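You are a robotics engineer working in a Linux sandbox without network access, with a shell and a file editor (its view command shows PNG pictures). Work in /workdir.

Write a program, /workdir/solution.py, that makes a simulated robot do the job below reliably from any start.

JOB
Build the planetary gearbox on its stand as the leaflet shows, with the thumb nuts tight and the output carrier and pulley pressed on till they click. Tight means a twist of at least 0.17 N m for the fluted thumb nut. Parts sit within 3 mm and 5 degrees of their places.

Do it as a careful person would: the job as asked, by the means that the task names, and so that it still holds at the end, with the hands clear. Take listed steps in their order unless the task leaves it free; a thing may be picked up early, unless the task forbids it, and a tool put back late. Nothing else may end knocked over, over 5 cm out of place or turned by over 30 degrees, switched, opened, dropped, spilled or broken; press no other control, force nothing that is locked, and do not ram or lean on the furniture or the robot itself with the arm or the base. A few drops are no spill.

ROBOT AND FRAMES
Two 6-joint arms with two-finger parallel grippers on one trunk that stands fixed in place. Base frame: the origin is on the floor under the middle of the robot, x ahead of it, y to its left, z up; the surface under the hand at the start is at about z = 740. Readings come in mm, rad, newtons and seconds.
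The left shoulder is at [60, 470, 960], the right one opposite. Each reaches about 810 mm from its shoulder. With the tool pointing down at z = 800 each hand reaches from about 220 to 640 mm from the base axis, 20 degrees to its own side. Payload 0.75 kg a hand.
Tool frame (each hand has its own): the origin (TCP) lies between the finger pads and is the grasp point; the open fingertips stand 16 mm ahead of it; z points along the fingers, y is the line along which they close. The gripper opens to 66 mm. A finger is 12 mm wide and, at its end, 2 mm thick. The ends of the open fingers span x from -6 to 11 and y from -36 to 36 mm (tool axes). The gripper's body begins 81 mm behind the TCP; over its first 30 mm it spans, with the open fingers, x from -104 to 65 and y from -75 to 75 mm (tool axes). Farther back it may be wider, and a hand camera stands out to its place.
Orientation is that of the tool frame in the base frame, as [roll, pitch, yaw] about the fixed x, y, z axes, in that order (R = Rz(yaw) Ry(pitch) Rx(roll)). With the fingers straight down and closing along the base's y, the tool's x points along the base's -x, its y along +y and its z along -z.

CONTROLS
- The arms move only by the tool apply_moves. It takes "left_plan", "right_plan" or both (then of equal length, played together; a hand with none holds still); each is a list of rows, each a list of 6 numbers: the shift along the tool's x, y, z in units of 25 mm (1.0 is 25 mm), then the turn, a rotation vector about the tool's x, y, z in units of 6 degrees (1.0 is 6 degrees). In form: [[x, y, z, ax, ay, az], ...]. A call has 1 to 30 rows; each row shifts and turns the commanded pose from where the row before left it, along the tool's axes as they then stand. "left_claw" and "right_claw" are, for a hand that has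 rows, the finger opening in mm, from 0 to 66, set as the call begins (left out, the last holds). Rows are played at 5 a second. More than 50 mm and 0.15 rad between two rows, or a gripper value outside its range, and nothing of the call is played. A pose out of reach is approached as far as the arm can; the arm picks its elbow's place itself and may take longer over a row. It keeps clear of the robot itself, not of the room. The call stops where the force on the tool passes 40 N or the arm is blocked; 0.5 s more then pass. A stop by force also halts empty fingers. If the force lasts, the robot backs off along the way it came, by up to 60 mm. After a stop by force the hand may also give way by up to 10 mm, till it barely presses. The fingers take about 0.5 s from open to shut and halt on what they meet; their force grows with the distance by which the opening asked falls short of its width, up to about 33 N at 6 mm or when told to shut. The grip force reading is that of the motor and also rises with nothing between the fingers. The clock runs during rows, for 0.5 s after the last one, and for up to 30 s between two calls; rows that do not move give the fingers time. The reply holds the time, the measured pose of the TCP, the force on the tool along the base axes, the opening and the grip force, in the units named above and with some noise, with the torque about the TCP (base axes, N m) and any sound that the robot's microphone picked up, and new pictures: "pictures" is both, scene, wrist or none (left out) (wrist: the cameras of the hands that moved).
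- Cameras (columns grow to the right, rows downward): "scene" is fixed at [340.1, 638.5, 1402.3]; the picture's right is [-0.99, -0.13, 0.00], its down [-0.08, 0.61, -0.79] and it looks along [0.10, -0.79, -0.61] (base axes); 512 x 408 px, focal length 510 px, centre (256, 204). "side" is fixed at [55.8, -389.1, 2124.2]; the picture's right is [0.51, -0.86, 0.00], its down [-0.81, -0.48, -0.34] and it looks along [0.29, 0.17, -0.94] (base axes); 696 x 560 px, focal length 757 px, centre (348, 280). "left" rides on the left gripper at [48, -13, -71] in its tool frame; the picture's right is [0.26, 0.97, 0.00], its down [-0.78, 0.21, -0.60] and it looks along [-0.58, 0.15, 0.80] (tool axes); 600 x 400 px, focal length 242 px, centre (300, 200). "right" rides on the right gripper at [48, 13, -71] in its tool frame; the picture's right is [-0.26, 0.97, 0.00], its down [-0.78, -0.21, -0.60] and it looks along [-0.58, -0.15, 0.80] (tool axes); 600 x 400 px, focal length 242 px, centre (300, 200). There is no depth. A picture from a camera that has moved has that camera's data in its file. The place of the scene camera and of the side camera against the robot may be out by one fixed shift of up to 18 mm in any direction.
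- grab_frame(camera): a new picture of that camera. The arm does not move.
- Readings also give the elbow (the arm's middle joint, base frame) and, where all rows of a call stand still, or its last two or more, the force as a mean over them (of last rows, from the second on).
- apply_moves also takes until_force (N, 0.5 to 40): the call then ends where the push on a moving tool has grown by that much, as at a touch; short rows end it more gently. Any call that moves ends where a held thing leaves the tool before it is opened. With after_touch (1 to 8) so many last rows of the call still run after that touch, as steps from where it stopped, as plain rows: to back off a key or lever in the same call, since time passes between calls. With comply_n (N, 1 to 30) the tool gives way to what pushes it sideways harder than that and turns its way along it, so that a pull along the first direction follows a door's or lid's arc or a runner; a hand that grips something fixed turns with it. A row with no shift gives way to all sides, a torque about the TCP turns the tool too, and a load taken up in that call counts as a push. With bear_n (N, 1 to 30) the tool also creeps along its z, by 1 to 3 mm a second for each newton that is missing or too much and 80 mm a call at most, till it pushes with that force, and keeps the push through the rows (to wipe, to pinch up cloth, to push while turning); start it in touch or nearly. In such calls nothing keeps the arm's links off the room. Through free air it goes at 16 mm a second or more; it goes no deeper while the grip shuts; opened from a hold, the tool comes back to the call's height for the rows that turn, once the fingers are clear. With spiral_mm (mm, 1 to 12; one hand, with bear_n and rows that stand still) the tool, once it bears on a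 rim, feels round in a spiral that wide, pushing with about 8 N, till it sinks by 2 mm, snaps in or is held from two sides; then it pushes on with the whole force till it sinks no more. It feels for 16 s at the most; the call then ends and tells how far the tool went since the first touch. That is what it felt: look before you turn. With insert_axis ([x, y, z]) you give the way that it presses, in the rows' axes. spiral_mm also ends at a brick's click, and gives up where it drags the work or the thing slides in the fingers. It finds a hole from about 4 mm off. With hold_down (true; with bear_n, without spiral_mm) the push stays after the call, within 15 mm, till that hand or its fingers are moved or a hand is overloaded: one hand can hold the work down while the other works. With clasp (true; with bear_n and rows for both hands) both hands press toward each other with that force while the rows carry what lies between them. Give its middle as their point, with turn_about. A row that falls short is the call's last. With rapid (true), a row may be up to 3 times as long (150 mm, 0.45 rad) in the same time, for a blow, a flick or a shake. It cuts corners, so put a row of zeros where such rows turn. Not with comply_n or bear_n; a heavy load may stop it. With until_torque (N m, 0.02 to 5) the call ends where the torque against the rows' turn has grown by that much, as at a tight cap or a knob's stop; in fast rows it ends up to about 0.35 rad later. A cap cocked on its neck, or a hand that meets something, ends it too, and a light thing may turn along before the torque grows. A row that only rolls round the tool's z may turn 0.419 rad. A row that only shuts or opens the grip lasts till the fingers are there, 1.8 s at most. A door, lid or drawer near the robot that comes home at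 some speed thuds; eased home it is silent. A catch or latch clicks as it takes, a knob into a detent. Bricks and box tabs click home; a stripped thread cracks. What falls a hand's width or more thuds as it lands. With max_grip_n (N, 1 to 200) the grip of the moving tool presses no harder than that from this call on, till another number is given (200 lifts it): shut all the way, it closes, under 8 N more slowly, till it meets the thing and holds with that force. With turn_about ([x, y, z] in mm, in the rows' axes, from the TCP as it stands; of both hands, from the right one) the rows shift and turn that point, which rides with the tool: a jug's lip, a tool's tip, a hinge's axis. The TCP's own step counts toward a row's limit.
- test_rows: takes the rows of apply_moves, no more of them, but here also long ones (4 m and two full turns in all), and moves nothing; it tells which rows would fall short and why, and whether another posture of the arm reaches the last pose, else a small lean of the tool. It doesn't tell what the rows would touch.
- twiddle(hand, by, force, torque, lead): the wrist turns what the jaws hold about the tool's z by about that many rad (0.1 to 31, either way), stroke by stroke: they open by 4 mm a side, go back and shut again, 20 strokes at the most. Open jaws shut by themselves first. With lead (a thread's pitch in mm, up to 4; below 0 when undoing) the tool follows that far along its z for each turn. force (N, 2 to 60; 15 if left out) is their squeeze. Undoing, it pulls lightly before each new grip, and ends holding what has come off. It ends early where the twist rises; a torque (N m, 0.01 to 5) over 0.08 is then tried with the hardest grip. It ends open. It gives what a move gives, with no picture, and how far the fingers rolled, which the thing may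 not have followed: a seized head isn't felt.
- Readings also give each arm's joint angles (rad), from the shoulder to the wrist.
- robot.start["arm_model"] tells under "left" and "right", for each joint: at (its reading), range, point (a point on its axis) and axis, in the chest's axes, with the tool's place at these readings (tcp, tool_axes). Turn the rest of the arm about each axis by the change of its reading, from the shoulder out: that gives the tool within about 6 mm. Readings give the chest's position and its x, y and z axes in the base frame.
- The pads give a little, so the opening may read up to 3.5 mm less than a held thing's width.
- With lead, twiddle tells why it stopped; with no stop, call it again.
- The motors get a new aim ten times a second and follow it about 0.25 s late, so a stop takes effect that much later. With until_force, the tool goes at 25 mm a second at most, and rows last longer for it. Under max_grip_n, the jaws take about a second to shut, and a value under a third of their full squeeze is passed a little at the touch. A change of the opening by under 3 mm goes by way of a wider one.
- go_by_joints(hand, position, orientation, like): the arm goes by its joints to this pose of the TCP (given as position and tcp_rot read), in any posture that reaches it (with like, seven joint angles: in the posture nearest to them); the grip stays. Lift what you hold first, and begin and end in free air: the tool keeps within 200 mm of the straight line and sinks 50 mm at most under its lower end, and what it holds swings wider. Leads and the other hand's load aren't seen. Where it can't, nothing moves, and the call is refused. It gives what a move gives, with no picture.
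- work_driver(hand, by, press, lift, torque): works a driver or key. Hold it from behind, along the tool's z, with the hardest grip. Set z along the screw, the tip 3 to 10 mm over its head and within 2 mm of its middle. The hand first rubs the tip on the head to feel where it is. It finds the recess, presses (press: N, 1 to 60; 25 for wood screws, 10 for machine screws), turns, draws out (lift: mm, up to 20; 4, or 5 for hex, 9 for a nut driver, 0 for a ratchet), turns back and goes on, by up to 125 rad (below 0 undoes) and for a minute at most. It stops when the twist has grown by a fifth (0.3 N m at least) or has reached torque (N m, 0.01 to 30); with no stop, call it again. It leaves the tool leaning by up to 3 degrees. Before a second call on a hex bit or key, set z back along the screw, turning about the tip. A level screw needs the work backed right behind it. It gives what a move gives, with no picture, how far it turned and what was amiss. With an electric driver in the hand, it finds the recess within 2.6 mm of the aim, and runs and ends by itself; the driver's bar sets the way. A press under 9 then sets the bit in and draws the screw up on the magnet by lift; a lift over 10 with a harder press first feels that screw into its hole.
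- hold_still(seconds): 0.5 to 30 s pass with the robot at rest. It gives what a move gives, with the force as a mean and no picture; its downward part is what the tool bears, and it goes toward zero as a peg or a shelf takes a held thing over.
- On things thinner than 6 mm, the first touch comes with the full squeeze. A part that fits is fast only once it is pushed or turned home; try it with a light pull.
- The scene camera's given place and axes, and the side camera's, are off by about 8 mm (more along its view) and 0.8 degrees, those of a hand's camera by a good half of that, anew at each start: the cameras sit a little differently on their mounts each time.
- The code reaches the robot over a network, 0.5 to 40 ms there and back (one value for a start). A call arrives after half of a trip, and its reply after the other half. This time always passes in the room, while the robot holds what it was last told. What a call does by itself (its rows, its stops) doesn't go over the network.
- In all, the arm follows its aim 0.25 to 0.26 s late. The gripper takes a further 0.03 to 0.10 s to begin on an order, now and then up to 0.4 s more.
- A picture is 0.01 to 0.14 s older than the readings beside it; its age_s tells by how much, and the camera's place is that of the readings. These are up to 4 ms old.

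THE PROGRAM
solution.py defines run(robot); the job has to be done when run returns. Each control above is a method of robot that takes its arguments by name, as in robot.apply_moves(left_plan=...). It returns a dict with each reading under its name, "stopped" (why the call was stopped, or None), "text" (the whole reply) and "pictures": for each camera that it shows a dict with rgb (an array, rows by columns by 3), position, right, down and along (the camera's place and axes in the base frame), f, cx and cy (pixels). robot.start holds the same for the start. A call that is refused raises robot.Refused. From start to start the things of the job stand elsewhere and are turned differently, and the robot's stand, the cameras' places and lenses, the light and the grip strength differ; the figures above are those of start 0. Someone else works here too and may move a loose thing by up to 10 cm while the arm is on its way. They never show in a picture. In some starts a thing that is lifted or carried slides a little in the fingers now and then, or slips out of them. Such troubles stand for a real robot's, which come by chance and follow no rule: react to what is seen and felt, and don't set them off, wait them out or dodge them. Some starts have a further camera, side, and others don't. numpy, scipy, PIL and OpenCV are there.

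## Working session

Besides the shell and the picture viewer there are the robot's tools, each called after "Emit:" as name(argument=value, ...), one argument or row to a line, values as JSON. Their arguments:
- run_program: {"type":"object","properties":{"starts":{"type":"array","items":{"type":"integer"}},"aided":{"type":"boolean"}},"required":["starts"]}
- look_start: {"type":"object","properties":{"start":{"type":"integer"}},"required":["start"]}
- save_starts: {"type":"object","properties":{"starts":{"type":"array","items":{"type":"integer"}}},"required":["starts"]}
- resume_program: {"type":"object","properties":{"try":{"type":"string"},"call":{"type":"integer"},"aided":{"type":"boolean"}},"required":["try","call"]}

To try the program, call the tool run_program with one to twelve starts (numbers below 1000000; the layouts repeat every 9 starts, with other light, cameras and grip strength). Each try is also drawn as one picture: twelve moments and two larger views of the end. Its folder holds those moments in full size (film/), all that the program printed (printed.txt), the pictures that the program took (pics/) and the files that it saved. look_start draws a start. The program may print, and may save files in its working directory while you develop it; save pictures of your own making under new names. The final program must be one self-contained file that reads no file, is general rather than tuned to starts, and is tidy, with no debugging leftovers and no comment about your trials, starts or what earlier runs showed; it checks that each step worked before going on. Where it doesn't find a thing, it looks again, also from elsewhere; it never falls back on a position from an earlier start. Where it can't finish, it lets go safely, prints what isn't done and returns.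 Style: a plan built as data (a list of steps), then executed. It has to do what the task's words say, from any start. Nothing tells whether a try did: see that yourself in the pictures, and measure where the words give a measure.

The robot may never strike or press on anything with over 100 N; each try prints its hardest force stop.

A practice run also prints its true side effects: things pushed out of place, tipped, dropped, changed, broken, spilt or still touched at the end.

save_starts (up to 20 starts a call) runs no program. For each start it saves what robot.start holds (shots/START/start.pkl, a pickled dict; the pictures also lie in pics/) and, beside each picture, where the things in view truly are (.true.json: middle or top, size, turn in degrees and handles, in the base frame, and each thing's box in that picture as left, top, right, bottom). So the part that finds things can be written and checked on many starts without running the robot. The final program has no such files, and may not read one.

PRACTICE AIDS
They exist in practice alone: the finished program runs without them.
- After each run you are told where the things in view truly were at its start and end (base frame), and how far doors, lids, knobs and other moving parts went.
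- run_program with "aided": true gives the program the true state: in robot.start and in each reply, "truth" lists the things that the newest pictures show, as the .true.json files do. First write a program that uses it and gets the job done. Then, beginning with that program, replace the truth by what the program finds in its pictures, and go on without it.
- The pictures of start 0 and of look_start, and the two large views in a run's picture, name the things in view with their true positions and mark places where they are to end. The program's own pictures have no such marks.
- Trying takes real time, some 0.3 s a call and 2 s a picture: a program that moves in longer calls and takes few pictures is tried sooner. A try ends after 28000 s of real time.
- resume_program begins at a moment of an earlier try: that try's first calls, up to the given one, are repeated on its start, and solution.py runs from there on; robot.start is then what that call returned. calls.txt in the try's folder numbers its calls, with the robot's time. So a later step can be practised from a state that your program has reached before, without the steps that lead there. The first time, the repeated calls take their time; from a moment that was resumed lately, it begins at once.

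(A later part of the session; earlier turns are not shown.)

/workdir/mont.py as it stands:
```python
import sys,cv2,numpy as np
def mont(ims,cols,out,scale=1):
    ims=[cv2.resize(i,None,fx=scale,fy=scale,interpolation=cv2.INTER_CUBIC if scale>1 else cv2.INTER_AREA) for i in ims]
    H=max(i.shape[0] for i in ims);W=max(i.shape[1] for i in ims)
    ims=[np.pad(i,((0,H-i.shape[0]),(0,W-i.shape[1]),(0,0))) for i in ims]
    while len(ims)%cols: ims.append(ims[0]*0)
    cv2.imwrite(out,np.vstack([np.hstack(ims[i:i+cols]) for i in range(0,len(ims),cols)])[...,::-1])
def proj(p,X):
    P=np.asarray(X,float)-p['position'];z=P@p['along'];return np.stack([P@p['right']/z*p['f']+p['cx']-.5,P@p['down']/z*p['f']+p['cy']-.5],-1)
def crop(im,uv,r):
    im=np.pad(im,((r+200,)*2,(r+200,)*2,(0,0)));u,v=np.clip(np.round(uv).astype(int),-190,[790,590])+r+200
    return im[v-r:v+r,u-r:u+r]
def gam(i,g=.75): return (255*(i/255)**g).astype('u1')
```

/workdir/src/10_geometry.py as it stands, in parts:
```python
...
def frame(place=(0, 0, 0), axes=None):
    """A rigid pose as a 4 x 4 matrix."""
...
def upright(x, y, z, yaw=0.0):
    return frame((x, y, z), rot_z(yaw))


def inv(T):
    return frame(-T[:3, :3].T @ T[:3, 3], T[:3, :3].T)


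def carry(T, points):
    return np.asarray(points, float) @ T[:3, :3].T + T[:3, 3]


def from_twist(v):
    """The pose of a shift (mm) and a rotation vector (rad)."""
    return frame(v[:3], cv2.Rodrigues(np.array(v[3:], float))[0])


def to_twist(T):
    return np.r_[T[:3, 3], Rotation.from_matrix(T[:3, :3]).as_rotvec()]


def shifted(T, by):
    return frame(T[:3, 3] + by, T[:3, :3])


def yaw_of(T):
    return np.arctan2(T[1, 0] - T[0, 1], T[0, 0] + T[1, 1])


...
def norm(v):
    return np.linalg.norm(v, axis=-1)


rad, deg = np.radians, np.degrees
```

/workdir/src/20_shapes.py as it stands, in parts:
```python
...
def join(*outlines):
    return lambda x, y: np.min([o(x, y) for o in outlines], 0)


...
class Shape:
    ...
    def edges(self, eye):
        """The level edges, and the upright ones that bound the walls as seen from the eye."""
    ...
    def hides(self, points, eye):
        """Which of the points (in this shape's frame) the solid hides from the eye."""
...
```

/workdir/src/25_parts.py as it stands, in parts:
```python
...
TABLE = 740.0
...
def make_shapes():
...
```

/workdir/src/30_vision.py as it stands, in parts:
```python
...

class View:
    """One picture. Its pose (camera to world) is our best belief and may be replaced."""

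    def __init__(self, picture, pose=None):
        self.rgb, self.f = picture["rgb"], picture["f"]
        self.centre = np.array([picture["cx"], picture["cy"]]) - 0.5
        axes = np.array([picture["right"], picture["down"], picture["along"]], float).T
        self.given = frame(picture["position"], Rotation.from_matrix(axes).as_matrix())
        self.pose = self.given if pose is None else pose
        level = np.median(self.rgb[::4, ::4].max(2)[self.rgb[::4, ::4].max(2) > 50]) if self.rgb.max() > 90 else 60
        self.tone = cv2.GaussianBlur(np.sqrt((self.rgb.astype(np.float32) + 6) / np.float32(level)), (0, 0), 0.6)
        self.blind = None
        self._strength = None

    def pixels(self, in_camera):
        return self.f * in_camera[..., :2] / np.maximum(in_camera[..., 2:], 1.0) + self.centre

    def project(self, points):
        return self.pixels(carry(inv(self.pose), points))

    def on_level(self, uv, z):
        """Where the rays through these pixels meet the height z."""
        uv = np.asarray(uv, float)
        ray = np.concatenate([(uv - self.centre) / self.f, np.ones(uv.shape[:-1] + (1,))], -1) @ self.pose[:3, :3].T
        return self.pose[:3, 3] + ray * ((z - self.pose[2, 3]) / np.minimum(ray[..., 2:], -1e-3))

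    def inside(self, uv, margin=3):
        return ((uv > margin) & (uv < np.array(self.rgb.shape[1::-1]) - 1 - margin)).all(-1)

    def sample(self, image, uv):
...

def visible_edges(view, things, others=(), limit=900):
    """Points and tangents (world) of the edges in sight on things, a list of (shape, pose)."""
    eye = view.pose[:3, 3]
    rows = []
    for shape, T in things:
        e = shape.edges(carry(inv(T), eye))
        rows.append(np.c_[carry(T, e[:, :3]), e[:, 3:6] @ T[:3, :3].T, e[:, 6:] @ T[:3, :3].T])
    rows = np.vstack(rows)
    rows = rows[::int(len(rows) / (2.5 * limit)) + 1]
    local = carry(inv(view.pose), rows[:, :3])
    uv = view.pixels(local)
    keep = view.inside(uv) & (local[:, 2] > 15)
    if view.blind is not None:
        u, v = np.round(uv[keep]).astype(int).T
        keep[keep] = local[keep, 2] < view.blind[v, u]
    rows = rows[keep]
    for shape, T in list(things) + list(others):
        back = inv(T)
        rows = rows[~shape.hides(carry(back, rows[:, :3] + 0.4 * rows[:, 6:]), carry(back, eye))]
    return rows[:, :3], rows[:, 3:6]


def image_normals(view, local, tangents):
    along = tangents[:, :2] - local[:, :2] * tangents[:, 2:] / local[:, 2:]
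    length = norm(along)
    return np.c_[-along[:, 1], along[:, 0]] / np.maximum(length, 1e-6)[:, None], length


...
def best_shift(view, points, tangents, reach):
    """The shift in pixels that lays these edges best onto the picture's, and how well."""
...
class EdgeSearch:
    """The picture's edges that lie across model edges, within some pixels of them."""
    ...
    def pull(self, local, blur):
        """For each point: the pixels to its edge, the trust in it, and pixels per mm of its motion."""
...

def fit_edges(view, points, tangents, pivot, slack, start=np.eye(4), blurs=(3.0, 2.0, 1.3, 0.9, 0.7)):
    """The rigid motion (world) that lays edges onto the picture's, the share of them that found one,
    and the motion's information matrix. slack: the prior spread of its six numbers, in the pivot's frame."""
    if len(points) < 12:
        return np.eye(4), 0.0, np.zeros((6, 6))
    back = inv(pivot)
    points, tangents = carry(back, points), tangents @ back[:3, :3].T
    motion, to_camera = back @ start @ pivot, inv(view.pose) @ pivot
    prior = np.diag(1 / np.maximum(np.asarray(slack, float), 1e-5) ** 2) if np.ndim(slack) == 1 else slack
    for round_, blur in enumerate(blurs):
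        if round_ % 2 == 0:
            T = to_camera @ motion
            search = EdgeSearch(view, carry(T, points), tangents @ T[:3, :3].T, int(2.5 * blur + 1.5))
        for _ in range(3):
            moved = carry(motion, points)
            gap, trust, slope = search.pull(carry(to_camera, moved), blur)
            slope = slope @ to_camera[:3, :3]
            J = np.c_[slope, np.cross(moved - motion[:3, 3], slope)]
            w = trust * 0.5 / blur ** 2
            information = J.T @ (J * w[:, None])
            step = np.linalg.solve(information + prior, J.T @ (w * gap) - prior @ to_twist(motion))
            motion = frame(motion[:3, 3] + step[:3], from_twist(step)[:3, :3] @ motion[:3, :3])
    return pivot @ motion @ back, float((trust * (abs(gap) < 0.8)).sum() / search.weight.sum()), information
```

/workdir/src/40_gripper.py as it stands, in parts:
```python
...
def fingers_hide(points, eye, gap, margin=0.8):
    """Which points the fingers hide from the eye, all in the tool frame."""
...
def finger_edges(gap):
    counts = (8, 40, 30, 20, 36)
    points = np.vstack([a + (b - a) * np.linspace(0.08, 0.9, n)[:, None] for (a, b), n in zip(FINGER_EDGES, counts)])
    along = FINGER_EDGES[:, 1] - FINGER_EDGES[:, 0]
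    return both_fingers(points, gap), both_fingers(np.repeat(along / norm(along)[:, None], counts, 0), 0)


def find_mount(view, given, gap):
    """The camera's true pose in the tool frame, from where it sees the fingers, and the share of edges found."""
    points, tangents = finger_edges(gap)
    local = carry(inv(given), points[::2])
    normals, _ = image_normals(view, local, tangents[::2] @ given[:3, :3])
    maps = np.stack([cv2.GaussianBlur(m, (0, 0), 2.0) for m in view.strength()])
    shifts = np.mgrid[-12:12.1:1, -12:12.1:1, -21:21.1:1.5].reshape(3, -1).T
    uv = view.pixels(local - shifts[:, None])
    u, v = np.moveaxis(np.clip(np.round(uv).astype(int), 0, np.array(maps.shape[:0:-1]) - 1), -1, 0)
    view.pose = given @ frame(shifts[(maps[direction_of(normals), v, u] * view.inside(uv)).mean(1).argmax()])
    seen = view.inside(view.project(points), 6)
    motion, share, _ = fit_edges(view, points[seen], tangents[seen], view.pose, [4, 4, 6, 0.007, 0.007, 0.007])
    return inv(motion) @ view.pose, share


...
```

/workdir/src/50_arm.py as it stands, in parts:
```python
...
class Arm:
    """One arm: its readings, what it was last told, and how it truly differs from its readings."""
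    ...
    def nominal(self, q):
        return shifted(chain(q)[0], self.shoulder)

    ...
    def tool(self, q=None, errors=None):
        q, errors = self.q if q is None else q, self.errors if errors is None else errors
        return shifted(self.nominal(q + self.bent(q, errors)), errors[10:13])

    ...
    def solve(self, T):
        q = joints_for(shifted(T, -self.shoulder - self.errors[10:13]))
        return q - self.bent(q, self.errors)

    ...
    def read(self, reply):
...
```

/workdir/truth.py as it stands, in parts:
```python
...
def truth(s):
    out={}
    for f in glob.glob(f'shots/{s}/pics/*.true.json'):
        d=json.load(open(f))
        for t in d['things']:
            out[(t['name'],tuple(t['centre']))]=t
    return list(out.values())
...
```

View /workdir/v/a.png

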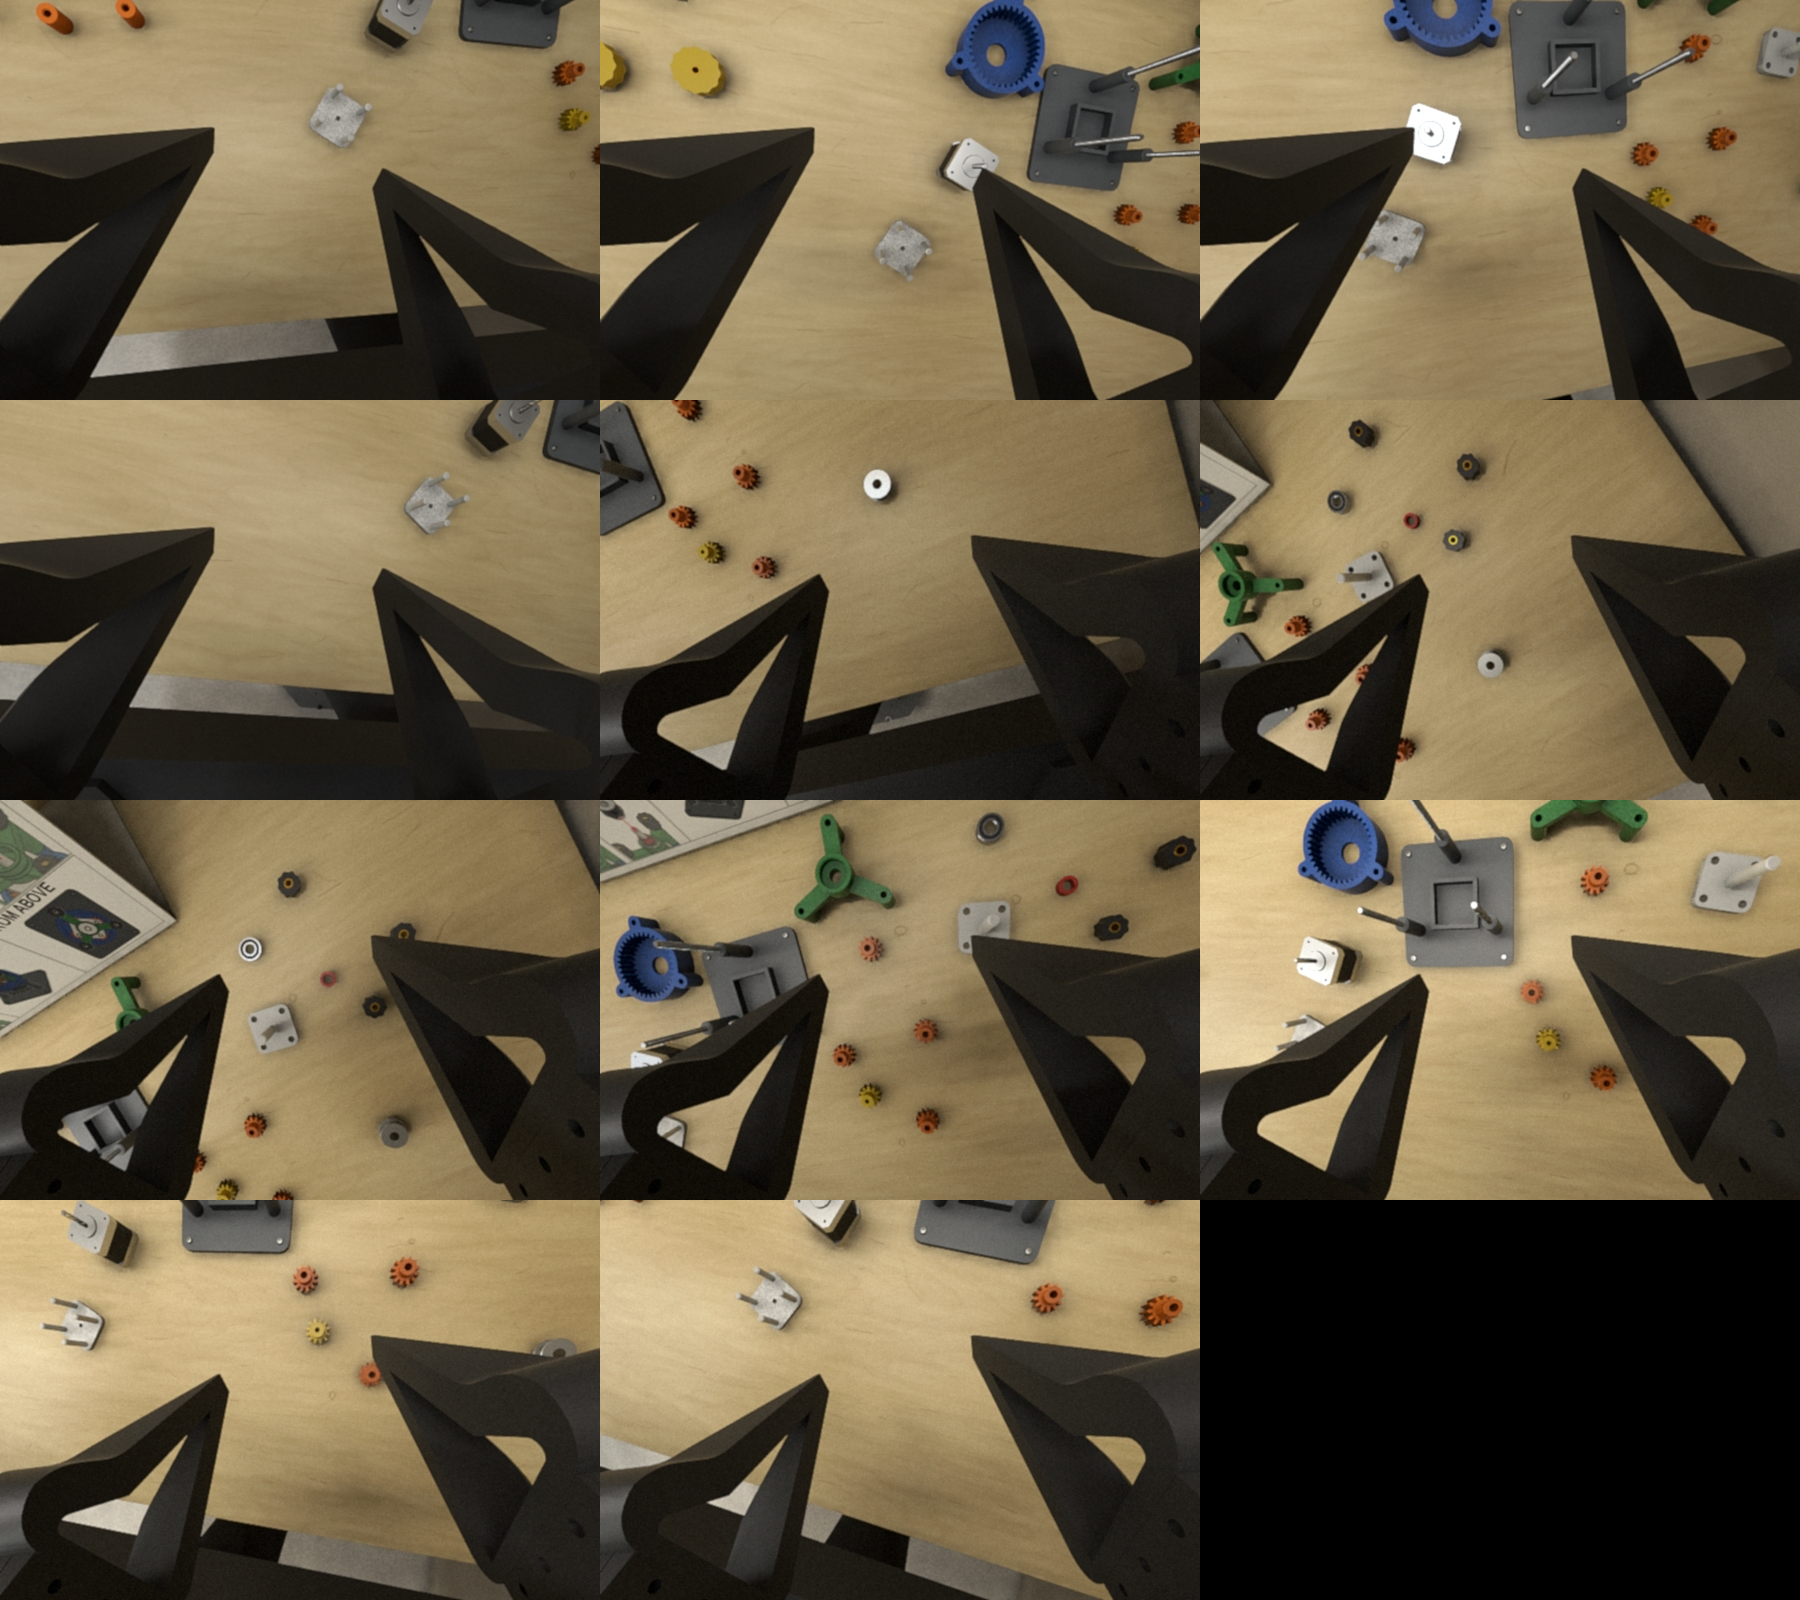

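```bash
cd /workdir && python3 - <<'E'
s=open('src/10_geometry.py').read()
s=s.replace('''def shifted(''','''def adjoint(T):
    """Takes a small twist from the frame T into the frame that T is given in."""
    R = T[:3, :3]
    return np.block([[R, np.cross(T[:3, 3], R.T).T], [np.zeros((3, 3)), R]])


def shifted(''')
open('src/10_geometry.py','w').write(s)
s=open('src/30_vision.py').read()
a=s.index('class View');b=s.index('    def pixels')
s=s[:a]+'''class View:
    """One picture from a hand's camera. Its pose (camera to world) is our latest belief."""

    def __init__(self, arm):
        picture = arm.reply["pictures"][arm.side]
        self.arm, self.q, self.gap = arm, arm.q, arm.gap
        self.rgb, self.f = picture["rgb"], picture["f"]
        self.centre = np.array([picture["cx"], picture["cy"]]) - 0.5
        axes = np.array([picture["right"], picture["down"], picture["along"]], float).T
        self.pose = frame(picture["position"], Rotation.from_matrix(axes).as_matrix())
        level = max(np.percentile(self.rgb[::4, ::4].max(2), 75), 40)
        self.tone = cv2.GaussianBlur(np.sqrt((self.rgb.astype(np.float32) + 6) / np.float32(level)), (0, 0), 0.6)
        self._strength = None

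    def clear(self, points):
        """Which points (world) are in the picture and not behind a finger."""
        local = carry(inv(self.pose), points)
        keep, eye = self.inside(self.pixels(local)) & (local[:, 2] > 15), self.arm.eye()
        keep[keep] = ~fingers_hide(carry(eye, local[keep]), eye[:3, 3], self.gap)
        return keep

'''+s[b:]
a=s.index('def visible_edges');b=s.index('def image_normals')
s=s[:a]+'''def visible_edges(view, shape, T, others=(), limit=700):
    """Points and tangents (world) of the edges in sight on a shape at T. others: the (shape, pose) in the way."""
    eye = view.pose[:3, 3]
    e = shape.edges(carry(inv(T), eye))
    e = e[::int(len(e) / (2.5 * limit)) + 1]
    rows = np.c_[carry(T, e[:, :3]), e[:, 3:6] @ T[:3, :3].T, e[:, 6:] @ T[:3, :3].T]
    rows = rows[view.clear(rows[:, :3])]
    for solid, pose in [(shape, T), *others]:
        back = inv(pose)
        rows = rows[~solid.hides(carry(back, rows[:, :3] + 0.4 * rows[:, 6:]), carry(back, eye))]
    return rows[:, :3], rows[:, 3:6]


'''+s[b:]
a=s.index('def fit_edges')
s=s[:a]+'''class Fit:
    """Lays edges onto the picture's by a small rigid motion, given in the pivot's frame with a prior covariance.
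    Holds that motion, its information matrix, and the count and share of edge points that met an edge."""

    def __init__(self, view, points, tangents, pivot, prior, start=np.zeros(6), blurs=(2.5, 1.8, 1.2, 0.9, 0.7)):
        back, self.pivot = inv(pivot), pivot
        points, tangents = carry(back, points), tangents @ back[:3, :3].T
        motion, to_camera, stiffness = from_twist(start), inv(view.pose) @ pivot, np.linalg.inv(prior)
        for round_, blur in enumerate(blurs):
            if round_ % 2 == 0:
                T = to_camera @ motion
                search = EdgeSearch(view, carry(T, points), tangents @ T[:3, :3].T, int(2.5 * blur + 1.5))
            for _ in range(3):
                moved = carry(motion, points)
                gap, trust, slope = search.pull(carry(to_camera, moved), blur)
                slope = slope @ to_camera[:3, :3]
                J = np.c_[slope, np.cross(moved - motion[:3, 3], slope)]
                w = trust * 0.5 / blur ** 2
                self.information = J.T @ (J * w[:, None])
                step = np.linalg.solve(self.information + stiffness, J.T @ (w * gap) - stiffness @ to_twist(motion))
                motion = frame(motion[:3, 3] + step[:3], from_twist(step)[:3, :3] @ motion[:3, :3])
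        self.twist, self.pose = to_twist(motion), pivot @ motion
        self.count = float((trust * (abs(gap) < 0.8)).sum())
        self.share = self.count / search.weight.sum()
        self.surprise = float(np.sqrt(self.twist @ stiffness @ self.twist))


def match(view, shape, T, prior, others=(), guesses=(np.zeros(6),), keep=2):
    """The best Fit of a shape expected at T, from some first guesses of its motion. None where it is out of sight."""
    middle = np.array([0, 0, shape.top / 2])
    image = lambda twist: view.project(carry(T @ from_twist(twist), middle))
    G = np.stack([image(d) - image(-d) for d in 0.001 * np.eye(6)], 1) / 0.002
    spread = G @ prior @ G.T + np.eye(2)
    reach = int(np.clip(3 * np.sqrt(np.linalg.eigvalsh(spread)[1]), 3, 45))
    gain, starts = prior @ G.T @ np.linalg.inv(spread), []
    for guess in guesses:
        shift, score = best_shift(view, *visible_edges(view, shape, T @ from_twist(guess), others, 260), reach)
        starts.append((score, guess + gain @ shift))
    fits = []
    for _, start in sorted(starts, key=lambda s: -s[0])[:keep]:
        for blurs in ((3.5, 2.5, 1.8, 1.2),) * (reach > 8) + ((1.8, 1.2, 0.9, 0.7),):
            back = T @ inv(T @ from_twist(start))
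            points, tangents = visible_edges(view, shape, T @ from_twist(start), others)
            if len(points) < 25:
                break
            fit = Fit(view, carry(back, points), tangents @ back[:3, :3].T, T, prior, start, blurs)
            start = fit.twist
        else:
            fits.append(fit)
    return max(fits, key=lambda fit: fit.share, default=None)
'''
open('src/30_vision.py','w').write(s)
s=open('src/40_gripper.py').read()
s=s.replace('''def find_mount(view, given, gap):
    """The camera's true pose in the tool frame, from where it sees the fingers, and the share of edges found."""
    points, tangents = finger_edges(gap)
''','''def find_mount(view):
    """The camera's true pose in the tool frame, from where it sees the fingers, and the share of edges found."""
    given = inv(view.arm.nominal(view.q)) @ view.pose
    points, tangents = finger_edges(view.gap)
''')
s=s.replace('''    motion, share, _ = fit_edges(view, points[seen], tangents[seen], view.pose, [4, 4, 6, 0.007, 0.007, 0.007])
    return inv(motion) @ view.pose, share
''','''    fit = Fit(view, points[seen], tangents[seen], view.pose, variances(4, 4, 6, 0.007, 0.007, 0.007))
    return view.pose @ inv(from_twist(fit.twist)), fit.share
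''')
open('src/40_gripper.py','w').write(s)
s=open('src/10_geometry.py').read()
s=s.replace('''rad, deg =''','''def variances(*spreads):
    return np.diag(np.square(spreads))


rad, deg =''')
open('src/10_geometry.py','w').write(s)
E
cat > src/60_map.py <<'E'


# ---------------------------------------------------------------- the map: one Kalman filter over both arms and all things

SHAPES = make_shapes()
PICTURE_NOISE = variances(0.3, 0.3, 0.3, 0.0015, 0.0015, 0.0015)
FIT_NOISE = variances(0.08, 0.08, 0.15, 0.003, 0.003, 0.002)
ON_TABLE = variances(8, 8, 0.05, 0.001, 0.001, 0.15)
GOOD_SHARE = 0.42


class Thing:
    def __init__(self, kind, pose, slot):
        self.kind, self.shape, self.slot = kind, SHAPES[kind], slot
        self.pose = pose                # in the world, or in the tool frame of its holder
        self.holder, self.built_in = None, kind == "stand"

    @property
    def world(self):
        return self.pose if self.holder is None else self.holder.tool() @ self.pose

    @property
    def place(self):
        return self.world[:3, 3]


class Map:
    def __init__(self, arms):
        size = len(Arm.SPREAD)
        self.arms, self.things, self.jitter = arms, [], np.zeros(6)
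        self.slots = {arm.side: slice(6 + k * size, 6 + (k + 1) * size) for k, arm in enumerate(arms)}
        self.cov = variances(*np.ones(6), *np.tile(Arm.SPREAD, len(arms)))

    def all(self, kind):
        return [thing for thing in self.things if thing.kind == kind]

    def add(self, kind, pose, cov=ON_TABLE):
        size = len(self.cov)
        self.cov = np.pad(self.cov, (0, 6))
        self.things.append(Thing(kind, pose, slice(size, size + 6)))
        self.loosen(self.things[-1].slot, cov)
        return self.things[-1]

    def loosen(self, slot, cov):
        self.cov[slot], self.cov[:, slot] = 0, 0
        self.cov[slot, slot] = cov

    def put(self, thing, pose, cov, holder=None):
        thing.pose, thing.holder = pose, holder
        self.loosen(thing.slot, cov)

    def camera(self, view, errors=None):
        return view.arm.tool(view.q, errors) @ from_twist(self.jitter) @ view.arm.eye(errors)

    def begin(self, view):
        """Turns to a new picture."""
        self.jitter = np.zeros(6)
        self.loosen(slice(0, 6), PICTURE_NOISE)
        view.pose, errors = self.camera(view), view.arm.errors
        view.slopes = np.zeros((6, self.slots[self.arms[-1].side].stop))
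        view.slopes[:, :6] = adjoint(inv(view.arm.eye()))
        view.slopes[:, self.slots[view.arm.side]] = np.stack(
            [to_twist(inv(view.pose) @ self.camera(view, errors + d)) for d in 1e-5 * np.eye(len(errors))], 1) / 1e-5

    def pose_in(self, view, thing):
        return view.pose @ inv(view.arm.eye()) @ thing.pose if thing.holder is view.arm else thing.world

    def in_the_way(self, view, T, shape, but=None):
        """The things that may hide some of a shape at T."""
        eye, found = view.pose[:3, 3], []
        ray = T[:3, 3] - eye
        for other in self.things:
            pose = self.pose_in(view, other)
            middle = carry(pose, [0, 0, other.shape.top / 2]) - eye
            nearest = ray * np.clip(middle @ ray / (ray @ ray), 0, 1)
            if other is not but and norm(middle - nearest) < shape.radius + other.shape.radius + other.shape.top / 2:
                found.append((other.shape, pose))
        return found

    def in_view(self, view, thing):
        local = carry(inv(view.pose) @ self.pose_in(view, thing), [0, 0, thing.shape.top / 2])
        return 20 < local[2] < 330 and view.inside(view.pixels(local), -0.5 * view.f * thing.shape.radius / local[2])

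    def sight(self, view, thing, guesses=(np.zeros(6),), least=GOOD_SHARE):
        """Looks for the thing where it is expected, and learns from it. Returns the Fit, with .good set."""
        T = self.pose_in(view, thing)
        H = np.zeros((6, len(self.cov)))
        H[:, :view.slopes.shape[1]] = -adjoint(inv(T) @ view.pose) @ view.slopes
        if thing.holder is view.arm:
            H[:, :self.slots[view.arm.side].stop - 6] = 0
        H[:, thing.slot] = np.eye(6)
        S = H @ self.cov @ H.T + FIT_NOISE
        fit = match(view, thing.shape, T, S, self.in_the_way(view, T, thing.shape, thing), guesses)
        if fit is None:
            return None
        fit.good = fit.share > least and fit.count > 20 and fit.surprise < 6
        if fit.good:
            gain = self.cov @ H.T @ np.linalg.inv(S)
            self.cov = self.cov - gain @ (S - np.linalg.inv(np.linalg.inv(S) + fit.information)) @ gain.T
            self.cov = (self.cov + self.cov.T) / 2
            change = gain @ fit.twist
            self.jitter = self.jitter + change[:6]
            for arm in self.arms:
                arm.errors = arm.errors + change[self.slots[arm.side]]
            for other in self.things:
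                other.pose = other.pose @ from_twist(change[other.slot])
            view.pose = self.camera(view)
        return fit
E
cat > dev.py <<'E'
import glob,pickle,os,sys,time
_src=''.join(open(f).read() for f in sorted(glob.glob('/workdir/src/*.py')))
open('/tmp/all.py','w').write(_src)
exec(compile(_src,'/tmp/all.py','exec'))
np.set_printoptions(suppress=True,linewidth=200,precision=2)
from mont import mont,gam
def overlay(view,P,sc=3,box=None,col=(255,0,255),flip=False,pad=12,g=.7):
    uv=view.project(P)
    if box is None: box=np.r_[np.maximum(uv.min(0)-pad,0),uv.max(0)+pad].astype(int)
    im=cv2.resize(gam(view.rgb[box[1]:box[3],box[0]:box[2]],g),None,fx=sc,fy=sc,interpolation=2)
    for u,v in ((uv-box[:2]+.5)*sc-.5): cv2.circle(im,(int(round(u)),int(round(v))),0 if sc<4 else 1,col,-1)
    return np.ascontiguousarray(im[::-1,::-1]) if flip else im
def fitsize(im,s):
    k=s/max(im.shape[:2]);return cv2.resize(im,None,fx=k,fy=k,interpolation=cv2.INTER_AREA if k<1 else 2)
class Fake:
    def __init__(s,start): s.start=start
NAMES={"bare stepper motor":'motor',"ring gear housing":'ring',"pinned planet carrier":'carrier',"sun gear":'sun',"planet gear":'planet',"output carrier":'output',"bearing bridge":'bridge',"fluted thumb nut":'nut',"sealed bearing":'bearing',"spacer collar":'collar',"belt pulley":'pulley'}
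def true_parts(s):
    import truth;out=[]
    for t in truth.truth(s%9):
        if t['name'] not in NAMES: continue
        k=NAMES[t['name']];a=rad(t['yaw']+90*(k in('ring','bridge')));c=np.array(t['centre'][:2])-{'ring':6.7,'bridge':12.5}.get(k,0)*np.array([np.cos(a),np.sin(a)])
        out.append((k,upright(*c,TABLE,a)))
    return out
def load_survey(s,run='01[24]'):
    st,L=pickle.load(open(glob.glob(f'runs/{run}_start{s}/log.pkl')[-1],'rb'))
    arms={h:Arm(Fake(st),h) for h in('left','right')};V=[]
    for h,r in L: arms[h].read(r);V.append(View(arms[h]))
    return arms,V
E
cat > /tmp/a.py <<'E'
from dev import *
st,L=pickle.load(open('runs/014_start3/log.pkl','rb'));print(open('runs/014_start3/calls.txt').read()[:900])
samples=[]
for s in range(9):
    t0=time.time();arms,V=load_survey(s)
    for h,a in arms.items():
        ms=[find_mount(v) for v in V if v.arm is a][:3];a.mount=ms[0][0]
        if s<3: print(h,[(m[:3,3].round(1).tolist(),round(q,2)) for m,q in ms])
    M=Map(list(arms.values()));stand=M.add('stand',upright(*((535,-90.5) if s==0 else (585,-40)),TABLE),ON_TABLE)
    out=[]
    for rep in range(2):
        if rep: M.cov=Map(M.arms).cov;M.cov=np.pad(M.cov,(0,6));M.loosen(stand.slot,ON_TABLE)
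        for i in(8,2,7,1):
            v=V[i];M.begin(v);f=M.sight(v,stand,[np.r_[0,0,0,0,0,a] for a in(-.08,0,.08)] if rep==0 else [np.zeros(6)]);out.append(f and (round(f.share,2),round(f.surprise,1)))
    print(s,out,stand.place,deg(yaw_of(stand.pose)))
    P=true_parts(s);th=[M.add(k,T,variances(3,3,.05,.001,.001,.03)) for k,T in P];sh={}
    for i in (8,7,2,1,9,10,0,3,4,5,6):
        v=V[i];M.begin(v)
        for t in sorted(M.things,key=lambda t:-t.shape.radius):
            if M.in_view(v,t):
                f=M.sight(v,t)
                if f: sh.setdefault(t.kind,[]).append(round(f.share,2))
    e=np.array([t.place-T[:3,3] for t,(k,T) in zip(th,P)]);print('  err',e.mean(0),e.std(0),time.time()-t0)
    for a in M.arms: print('  ',a.side,1e3*a.errors[:10],a.errors[10:16],1e3*a.errors[16:])
    if s in(0,2): print(sh)
    for v in V:
        M.begin(v);v._strength=None
    pickle.dump(([(t.kind,t.pose) for t in M.things],[v.pose for v in V],{h:(a.mount,a.errors) for h,a in arms.items()}),open(f'/tmp/cal{s}.pkl','wb'))
E
./py /tmp/a.py
```

```text
1 3.2 s go_by_joints
2 4.4 s apply_moves
3 5.3 s apply_moves
4 7.8 s go_by_joints
5 8.5 s apply_moves
6 9.4 s apply_moves
7 10.5 s go_by_joints
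8 11.2 s apply_moves
9 12.1 s apply_moves
10 16.0 s apply_moves
11 16.9 s apply_moves
12 19.6 s go_by_joints
13 20.3 s apply_moves
14 21.2 s apply_moves
15 23.2 s apply_moves
16 24.1 s apply_moves
17 25.8 s apply_moves
18 26.7 s apply_moves
19 28.6 s apply_moves
20 29.6 s apply_moves
21 31.3 s apply_moves
22 32.2 s apply_moves
23 33.7 s apply_moves
24 34.6 s apply_moves
25 36.3 s apply_moves
26 37.2 s apply_moves

left [([55.2, -17.1, -75.8], np.float64(0.74)), ([55.2, -17.1, -75.8], np.float64(0.77)), ([55.2, -17.1, -75.9], np.float64(0.76))]
right [([54.5, 8.8, -74.9], np.float64(0.76)), ([54.5, 8.8, -74.9], np.float64(0.76)), ([54.5, 8.8, -74.9], np.float64(0.76))]
0 [(np.float64(0.75), 1.3), (np.float64(0.72), 1.5), (np.float64(0.75), 0.8), (np.float64(0.72), 1.8), (np.float64(0.75), 0.1), (np.float64(0.72), 0.1), (np.float64(0.76), 0.6), (np.float64(0.72), 1.5)] [533.7  -83.73 740.  ] 0.9519422502156628
  err [ 0.01  0.32 -0.  ] [1.08 0.69 0.01] 5.394301176071167
   left [ 1.5  15.68  0.41 14.39 40.84 -1.42 11.09 12.49  0.04  2.  ] [ 3.58 -1.75  3.99  0.1  -0.14 -0.05] [-0.29 -1.03 -1.2 ]
   right [ 17.1    1.41  -4.17 -38.36 -16.28 -31.04  -0.26   6.24   0.13   1.61] [-3.6  -0.85 -0.88  0.01 -0.12 -0.01] [ 0.79 -0.31 -0.54]
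{'stand': [np.float64(0.75), np.float64(0.76), np.float64(0.72), np.float64(0.72), np.float64(0.76), np.float64(0.76), np.float64(0.75), np.float64(0.76), np.float64(0.75)], 'bridge': [np.float64(0.69), np.float64(0.71), np.float64(0.71), np.float64(0.71), np.float64(0.72)], 'ring': [np.float64(0.74), np.float64(0.72), np.float64(0.7), np.float64(0.72), np.float64(0.73)], 'carrier': [np.float64(0.76), np.float64(0.73), np.float64(0.7)], 'output': [np.float64(0.78), np.float64(0.73), np.float64(0.74), np.float64(0.73), np.float64(0.73)], 'motor': [np.float64(0.7), np.float64(0.63), np.float64(0.77), np.float64(0.75), np.float64(0.74)], 'sun': [np.float64(0.74), np.float64(0.75), np.float64(0.69), np.float64(0.71), np.float64(0.72), np.float64(0.75)], 'planet': [np.float64(0.69), np.float64(0.68), np.float64(0.71), np.float64(0.7), np.float64(0.73), np.float64(0.7), np.float64(0.75), np.float64(0.75), np.float64(0.75), np.float64(0.75), np.float64(0.73), np.float64(0.71), np.float64(0.71), np.float64(0.76), np.float64(0.77), np.float64(0.76), np.float64(0.74), np.float64(0.75), np.float64(0.76), np.float64(0.78), np.float64(0.76), np.float64(0.75), np.float64(0.77), np.float64(0.78), np.float64(0.76)], 'bearing': [np.float64(0.75), np.float64(0.79), np.float64(0.68), np.float64(0.71), np.float64(0.73), np.float64(0.78), np.float64(0.79)], 'pulley': [np.float64(0.71), np.float64(0.76), np.float64(0.68)], 'nut': [np.float64(0.72), np.float64(0.77), np.float64(0.76), np.float64(0.76), np.float64(0.73), np.float64(0.71), np.float64(0.73)], 'collar': [np.float64(0.78), np.float64(0.78), np.float64(0.78)]}
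left [([48.5, -10.7, -68.7], np.float64(0.72)), ([48.4, -10.7, -68.7], np.float64(0.73)), ([48.4, -10.7, -68.7], np.float64(0.73))]
right [([42.0, 8.5, -63.6], np.float64(0.74)), ([41.9, 8.5, -63.6], np.float64(0.77)), ([41.9, 8.5, -63.6], np.float64(0.75))]
1 [(np.float64(0.76), 1.2), (np.float64(0.72), 1.4), (np.float64(0.76), 1.3), (np.float64(0.71), 0.5), (np.float64(0.76), 0.1), (np.float64(0.72), 0.0), (np.float64(0.75), 1.1), (np.float64(0.7), 0.5)] [579.29 -35.91 740.  ] 0.3537186854401067
  err [-0.8   0.33 -0.  ] [0.56 0.38 0.01] 5.408960580825806
   left [  8.73  12.95   0.81 -16.46  27.34  -2.74  10.99   9.79   0.14   2.34] [ 4.07  0.08  4.84  0.04 -0.18 -0.08] [-0.13 -0.26 -0.32]
   right [-9.87 -3.96  5.08 38.17  8.57 26.85  0.59 10.43 -0.11  1.55] [ 1.64 -2.77 -0.04  0.12 -0.17 -0.05] [ 0.17 -0.81 -0.82]
left [([45.7, -10.6, -68.7], np.float64(0.7)), ([45.6, -10.5, -68.7], np.float64(0.71)), ([45.7, -10.6, -68.7], np.float64(0.7))]
right [([50.7, 15.5, -75.9], np.float64(0.7)), ([50.4, 15.6, -75.7], np.float64(0.71)), ([50.5, 15.5, -75.6], np.float64(0.72))]
2 [(np.float64(0.68), 0.4), (np.float64(0.67), 0.8), (np.float64(0.62), 1.3), (np.float64(0.68), 1.7), (np.float64(0.68), 0.1), (np.float64(0.67), 0.1), (np.float64(0.62), 1.1), (np.float64(0.68), 1.0)] [593.04 -42.33 740.  ] -0.09733928841962888
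  err [ 1.   -0.39 -0.  ] [0.34 0.83 0.02] 4.659788131713867
   left [  3.72   5.6    3.74 -21.54 -30.25  12.37  -0.68  12.23  -0.54   5.57] [-3.67  2.6   5.93 -0.08 -0.06 -0.1 ] [ 4.83 -0.01  0.35]
   right [ 0.94 10.68 -3.78 -2.21 -5.99  9.28  3.37 24.68  0.37  6.61] [-3.81 -0.67  3.32  0.05 -0.64 -0.13] [1.8  0.73 0.48]
{'stand': [np.float64(0.68), np.float64(0.62), np.float64(0.67), np.float64(0.68), np.float64(0.68)], 'bridge': [np.float64(0.53), np.float64(0.55), np.float64(0.64), np.float64(0.56), np.float64(0.64)], 'ring': [np.float64(0.58), np.float64(0.57), np.float64(0.58), np.float64(0.61)], 'carrier': [np.float64(0.72), np.float64(0.66), np.float64(0.58), np.float64(0.68), np.float64(0.65), np.float64(0.62), np.float64(0.63)], 'output': [np.float64(0.64), np.float64(0.64), np.float64(0.69), np.float64(0.54), np.float64(0.62)], 'motor': [np.float64(0.62), np.float64(0.65), np.float64(0.62), np.float64(0.66), np.float64(0.61), np.float64(0.65), np.float64(0.68)], 'sun': [np.float64(0.62), np.float64(0.6), np.float64(0.64), np.float64(0.53), np.float64(0.64), np.float64(0.63), np.float64(0.63)], 'planet': [np.float64(0.56), np.float64(0.51), np.float64(0.63), np.float64(0.58), np.float64(0.54), np.float64(0.57), np.float64(0.55), np.float64(0.62), np.float64(0.59), np.float64(0.64), np.float64(0.62), np.float64(0.59), np.float64(0.6), np.float64(0.59), np.float64(0.4), np.float64(0.6), np.float64(0.59), np.float64(0.65), np.float64(0.61), np.float64(0.62), np.float64(0.56), np.float64(0.63), np.float64(0.58), np.float64(0.66), np.float64(0.58), np.float64(0.61), np.float64(0.55), np.float64(0.6)], 'bearing': [np.float64(0.55), np.float64(0.57), np.float64(0.7)], 'nut': [np.float64(0.64), np.float64(0.68), np.float64(0.69), np.float64(0.72), np.float64(0.68), np.float64(0.66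), np.float64(0.66), np.float64(0.61)], 'collar': [np.float64(0.69), np.float64(0.6), np.float64(0.62)], 'pulley': [np.float64(0.54), np.float64(0.54), np.float64(0.59)]}
3 [(np.float64(0.69), 1.8), (np.float64(0.68), 0.7), (np.float64(0.67), 1.2), (np.float64(0.66), 1.5), (np.float64(0.69), 0.0), (np.float64(0.68), 0.1), (np.float64(0.68), 1.1), (np.float64(0.66), 1.4)] [588.76 -34.77 740.  ] 0.3541065522733919
  err [ 0.55  0.48 -0.  ] [0.57 0.57 0.02] 4.433173894882202
   left [-9.61 -7.8  10.67 29.1  -1.03 -8.59 -1.41 -5.03  4.99 -5.75] [ 0.22  0.04  1.16 -0.05 -0.    0.  ] [-0.08  0.67  0.64]
   right [-14.89   1.12  12.61  51.77 -39.57  24.96   1.51  13.9   -0.3    4.13] [-4.94 -3.21  4.63  0.05 -0.29 -0.11] [1.35 0.21 0.21]
4 [(np.float64(0.66), 0.6), (np.float64(0.66), 1.6), (np.float64(0.6), 1.3), (np.float64(0.67), 1.4), (np.float64(0.66), 0.1), (np.float64(0.66), 0.1), (np.float64(0.6), 0.5), (np.float64(0.67), 1.1)] [590.39 -45.59 740.  ] -0.7832309309436093
  err [ 0.72 -0.33 -0.  ] [0.55 0.83 0.02] 4.394887447357178
   left [ -2.14  -1.94   8.87  -2.45 -41.14 -76.81  -1.54   6.06  -0.51   2.95] [-3.37  1.25  4.3  -0.06 -0.05 -0.09] [ 2.66  0.28 -0.17]
   right [  1.14  11.91   3.14  -9.4    0.4  -30.71   6.85  29.48  -1.01   7.81] [-1.41  0.46  4.62  0.12 -0.68 -0.16] [1.83 1.39 0.18]
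5 [(np.float64(0.73), 1.3), (np.float64(0.68), 1.5), (np.float64(0.74), 1.3), (np.float64(0.68), 1.5), (np.float64(0.73), 0.0), (np.float64(0.68), 0.1), (np.float64(0.74), 0.5), (np.float64(0.68), 0.7)] [589.97 -33.72 740.  ] 0.6755699710908393
  err [ 0.69  0.67 -0.  ] [0.93 0.77 0.01] 4.729957342147827
   left [ 12.83   5.94  10.52 -17.17  24.22 -50.58   3.53  17.98   0.16   5.41] [ 2.83 -0.67  5.51  0.01 -0.23 -0.1 ] [ 3.62 -0.75 -0.89]
   right [  1.93   4.52   2.04  14.84 -47.06  -2.31   5.85   9.37  -0.39   3.42] [-7.4  -3.7   2.51  0.13 -0.21 -0.08] [ 0.46 -0.15 -0.63]
6 [(np.float64(0.66), 0.6), (np.float64(0.72), 1.9), (np.float64(0.67), 1.1), (np.float64(0.73), 1.8), (np.float64(0.66), 0.1), (np.float64(0.72), 0.2), (np.float64(0.67), 1.0), (np.float64(0.73), 1.0)] [590.44 -43.69 740.  ] -0.45369777698875263
  err [ 1.03 -0.21 -0.  ] [0.77 1.14 0.01] 5.506396532058716
   left [-17.95  -3.99  13.    30.74 -56.16  36.73  -8.63  11.29  -0.23   4.95] [-4.17  1.42  4.   -0.04 -0.05 -0.06] [ 3.77 -0.6  -0.06]
   right [ -6.5   -0.73  12.87  12.64 -23.33  -8.62  -2.88  19.15  -0.06   7.8 ] [-2.81 -0.17  3.86  0.17 -0.4  -0.12] [ 3.36 -0.05 -0.61]
7 [(np.float64(0.73), 0.8), (np.float64(0.71), 0.6), (np.float64(0.74), 0.9), (np.float64(0.7), 1.4), (np.float64(0.73), 0.1), (np.float64(0.71), 0.1), (np.float64(0.74), 0.8), (np.float64(0.71), 1.1)] [588.93 -37.39 740.  ] 0.2675554247199888
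  err [ 0.85  0.32 -0.  ] [0.37 0.24 0.01] 5.075984001159668
   left [ -2.65  -5.87  12.32  15.88 -14.96 -25.47  -8.02  11.32   0.36   2.41] [-0.34 -1.8   2.53  0.03 -0.12 -0.05] [ 1.11  0.3  -0.1 ]
   right [ -3.35   6.03  -8.4   11.02 -19.96  15.67   4.24   6.27  -0.53   3.1 ] [-5.4   0.04  0.23  0.13 -0.08 -0.04] [ 1.12 -0.12 -0.45]
8 [(np.float64(0.68), 0.9), (np.float64(0.64), 0.4), (np.float64(0.66), 1.4), (np.float64(0.62), 1.7), (np.float64(0.68), 0.1), (np.float64(0.64), 0.1), (np.float64(0.67), 1.4), (np.float64(0.62), 1.3)] [585.37 -42.92 740.  ] -0.4492970915845345
  err [-0.5   0.28 -0.  ] [0.49 0.71 0.02] 4.316564321517944
   left [-2.65  1.87  9.85  8.72  0.36  6.03 -1.68 14.    0.1   5.42] [ 0.97  0.6   5.62 -0.02 -0.17 -0.09] [ 3.49 -0.86 -0.52]
   right [-4.7   6.87  4.42 16.33 26.34 -5.28  3.47 28.44 -0.66  6.73] [ 2.91 -1.    2.69  0.01 -0.72 -0.14] [1.23 1.48 1.04]
```

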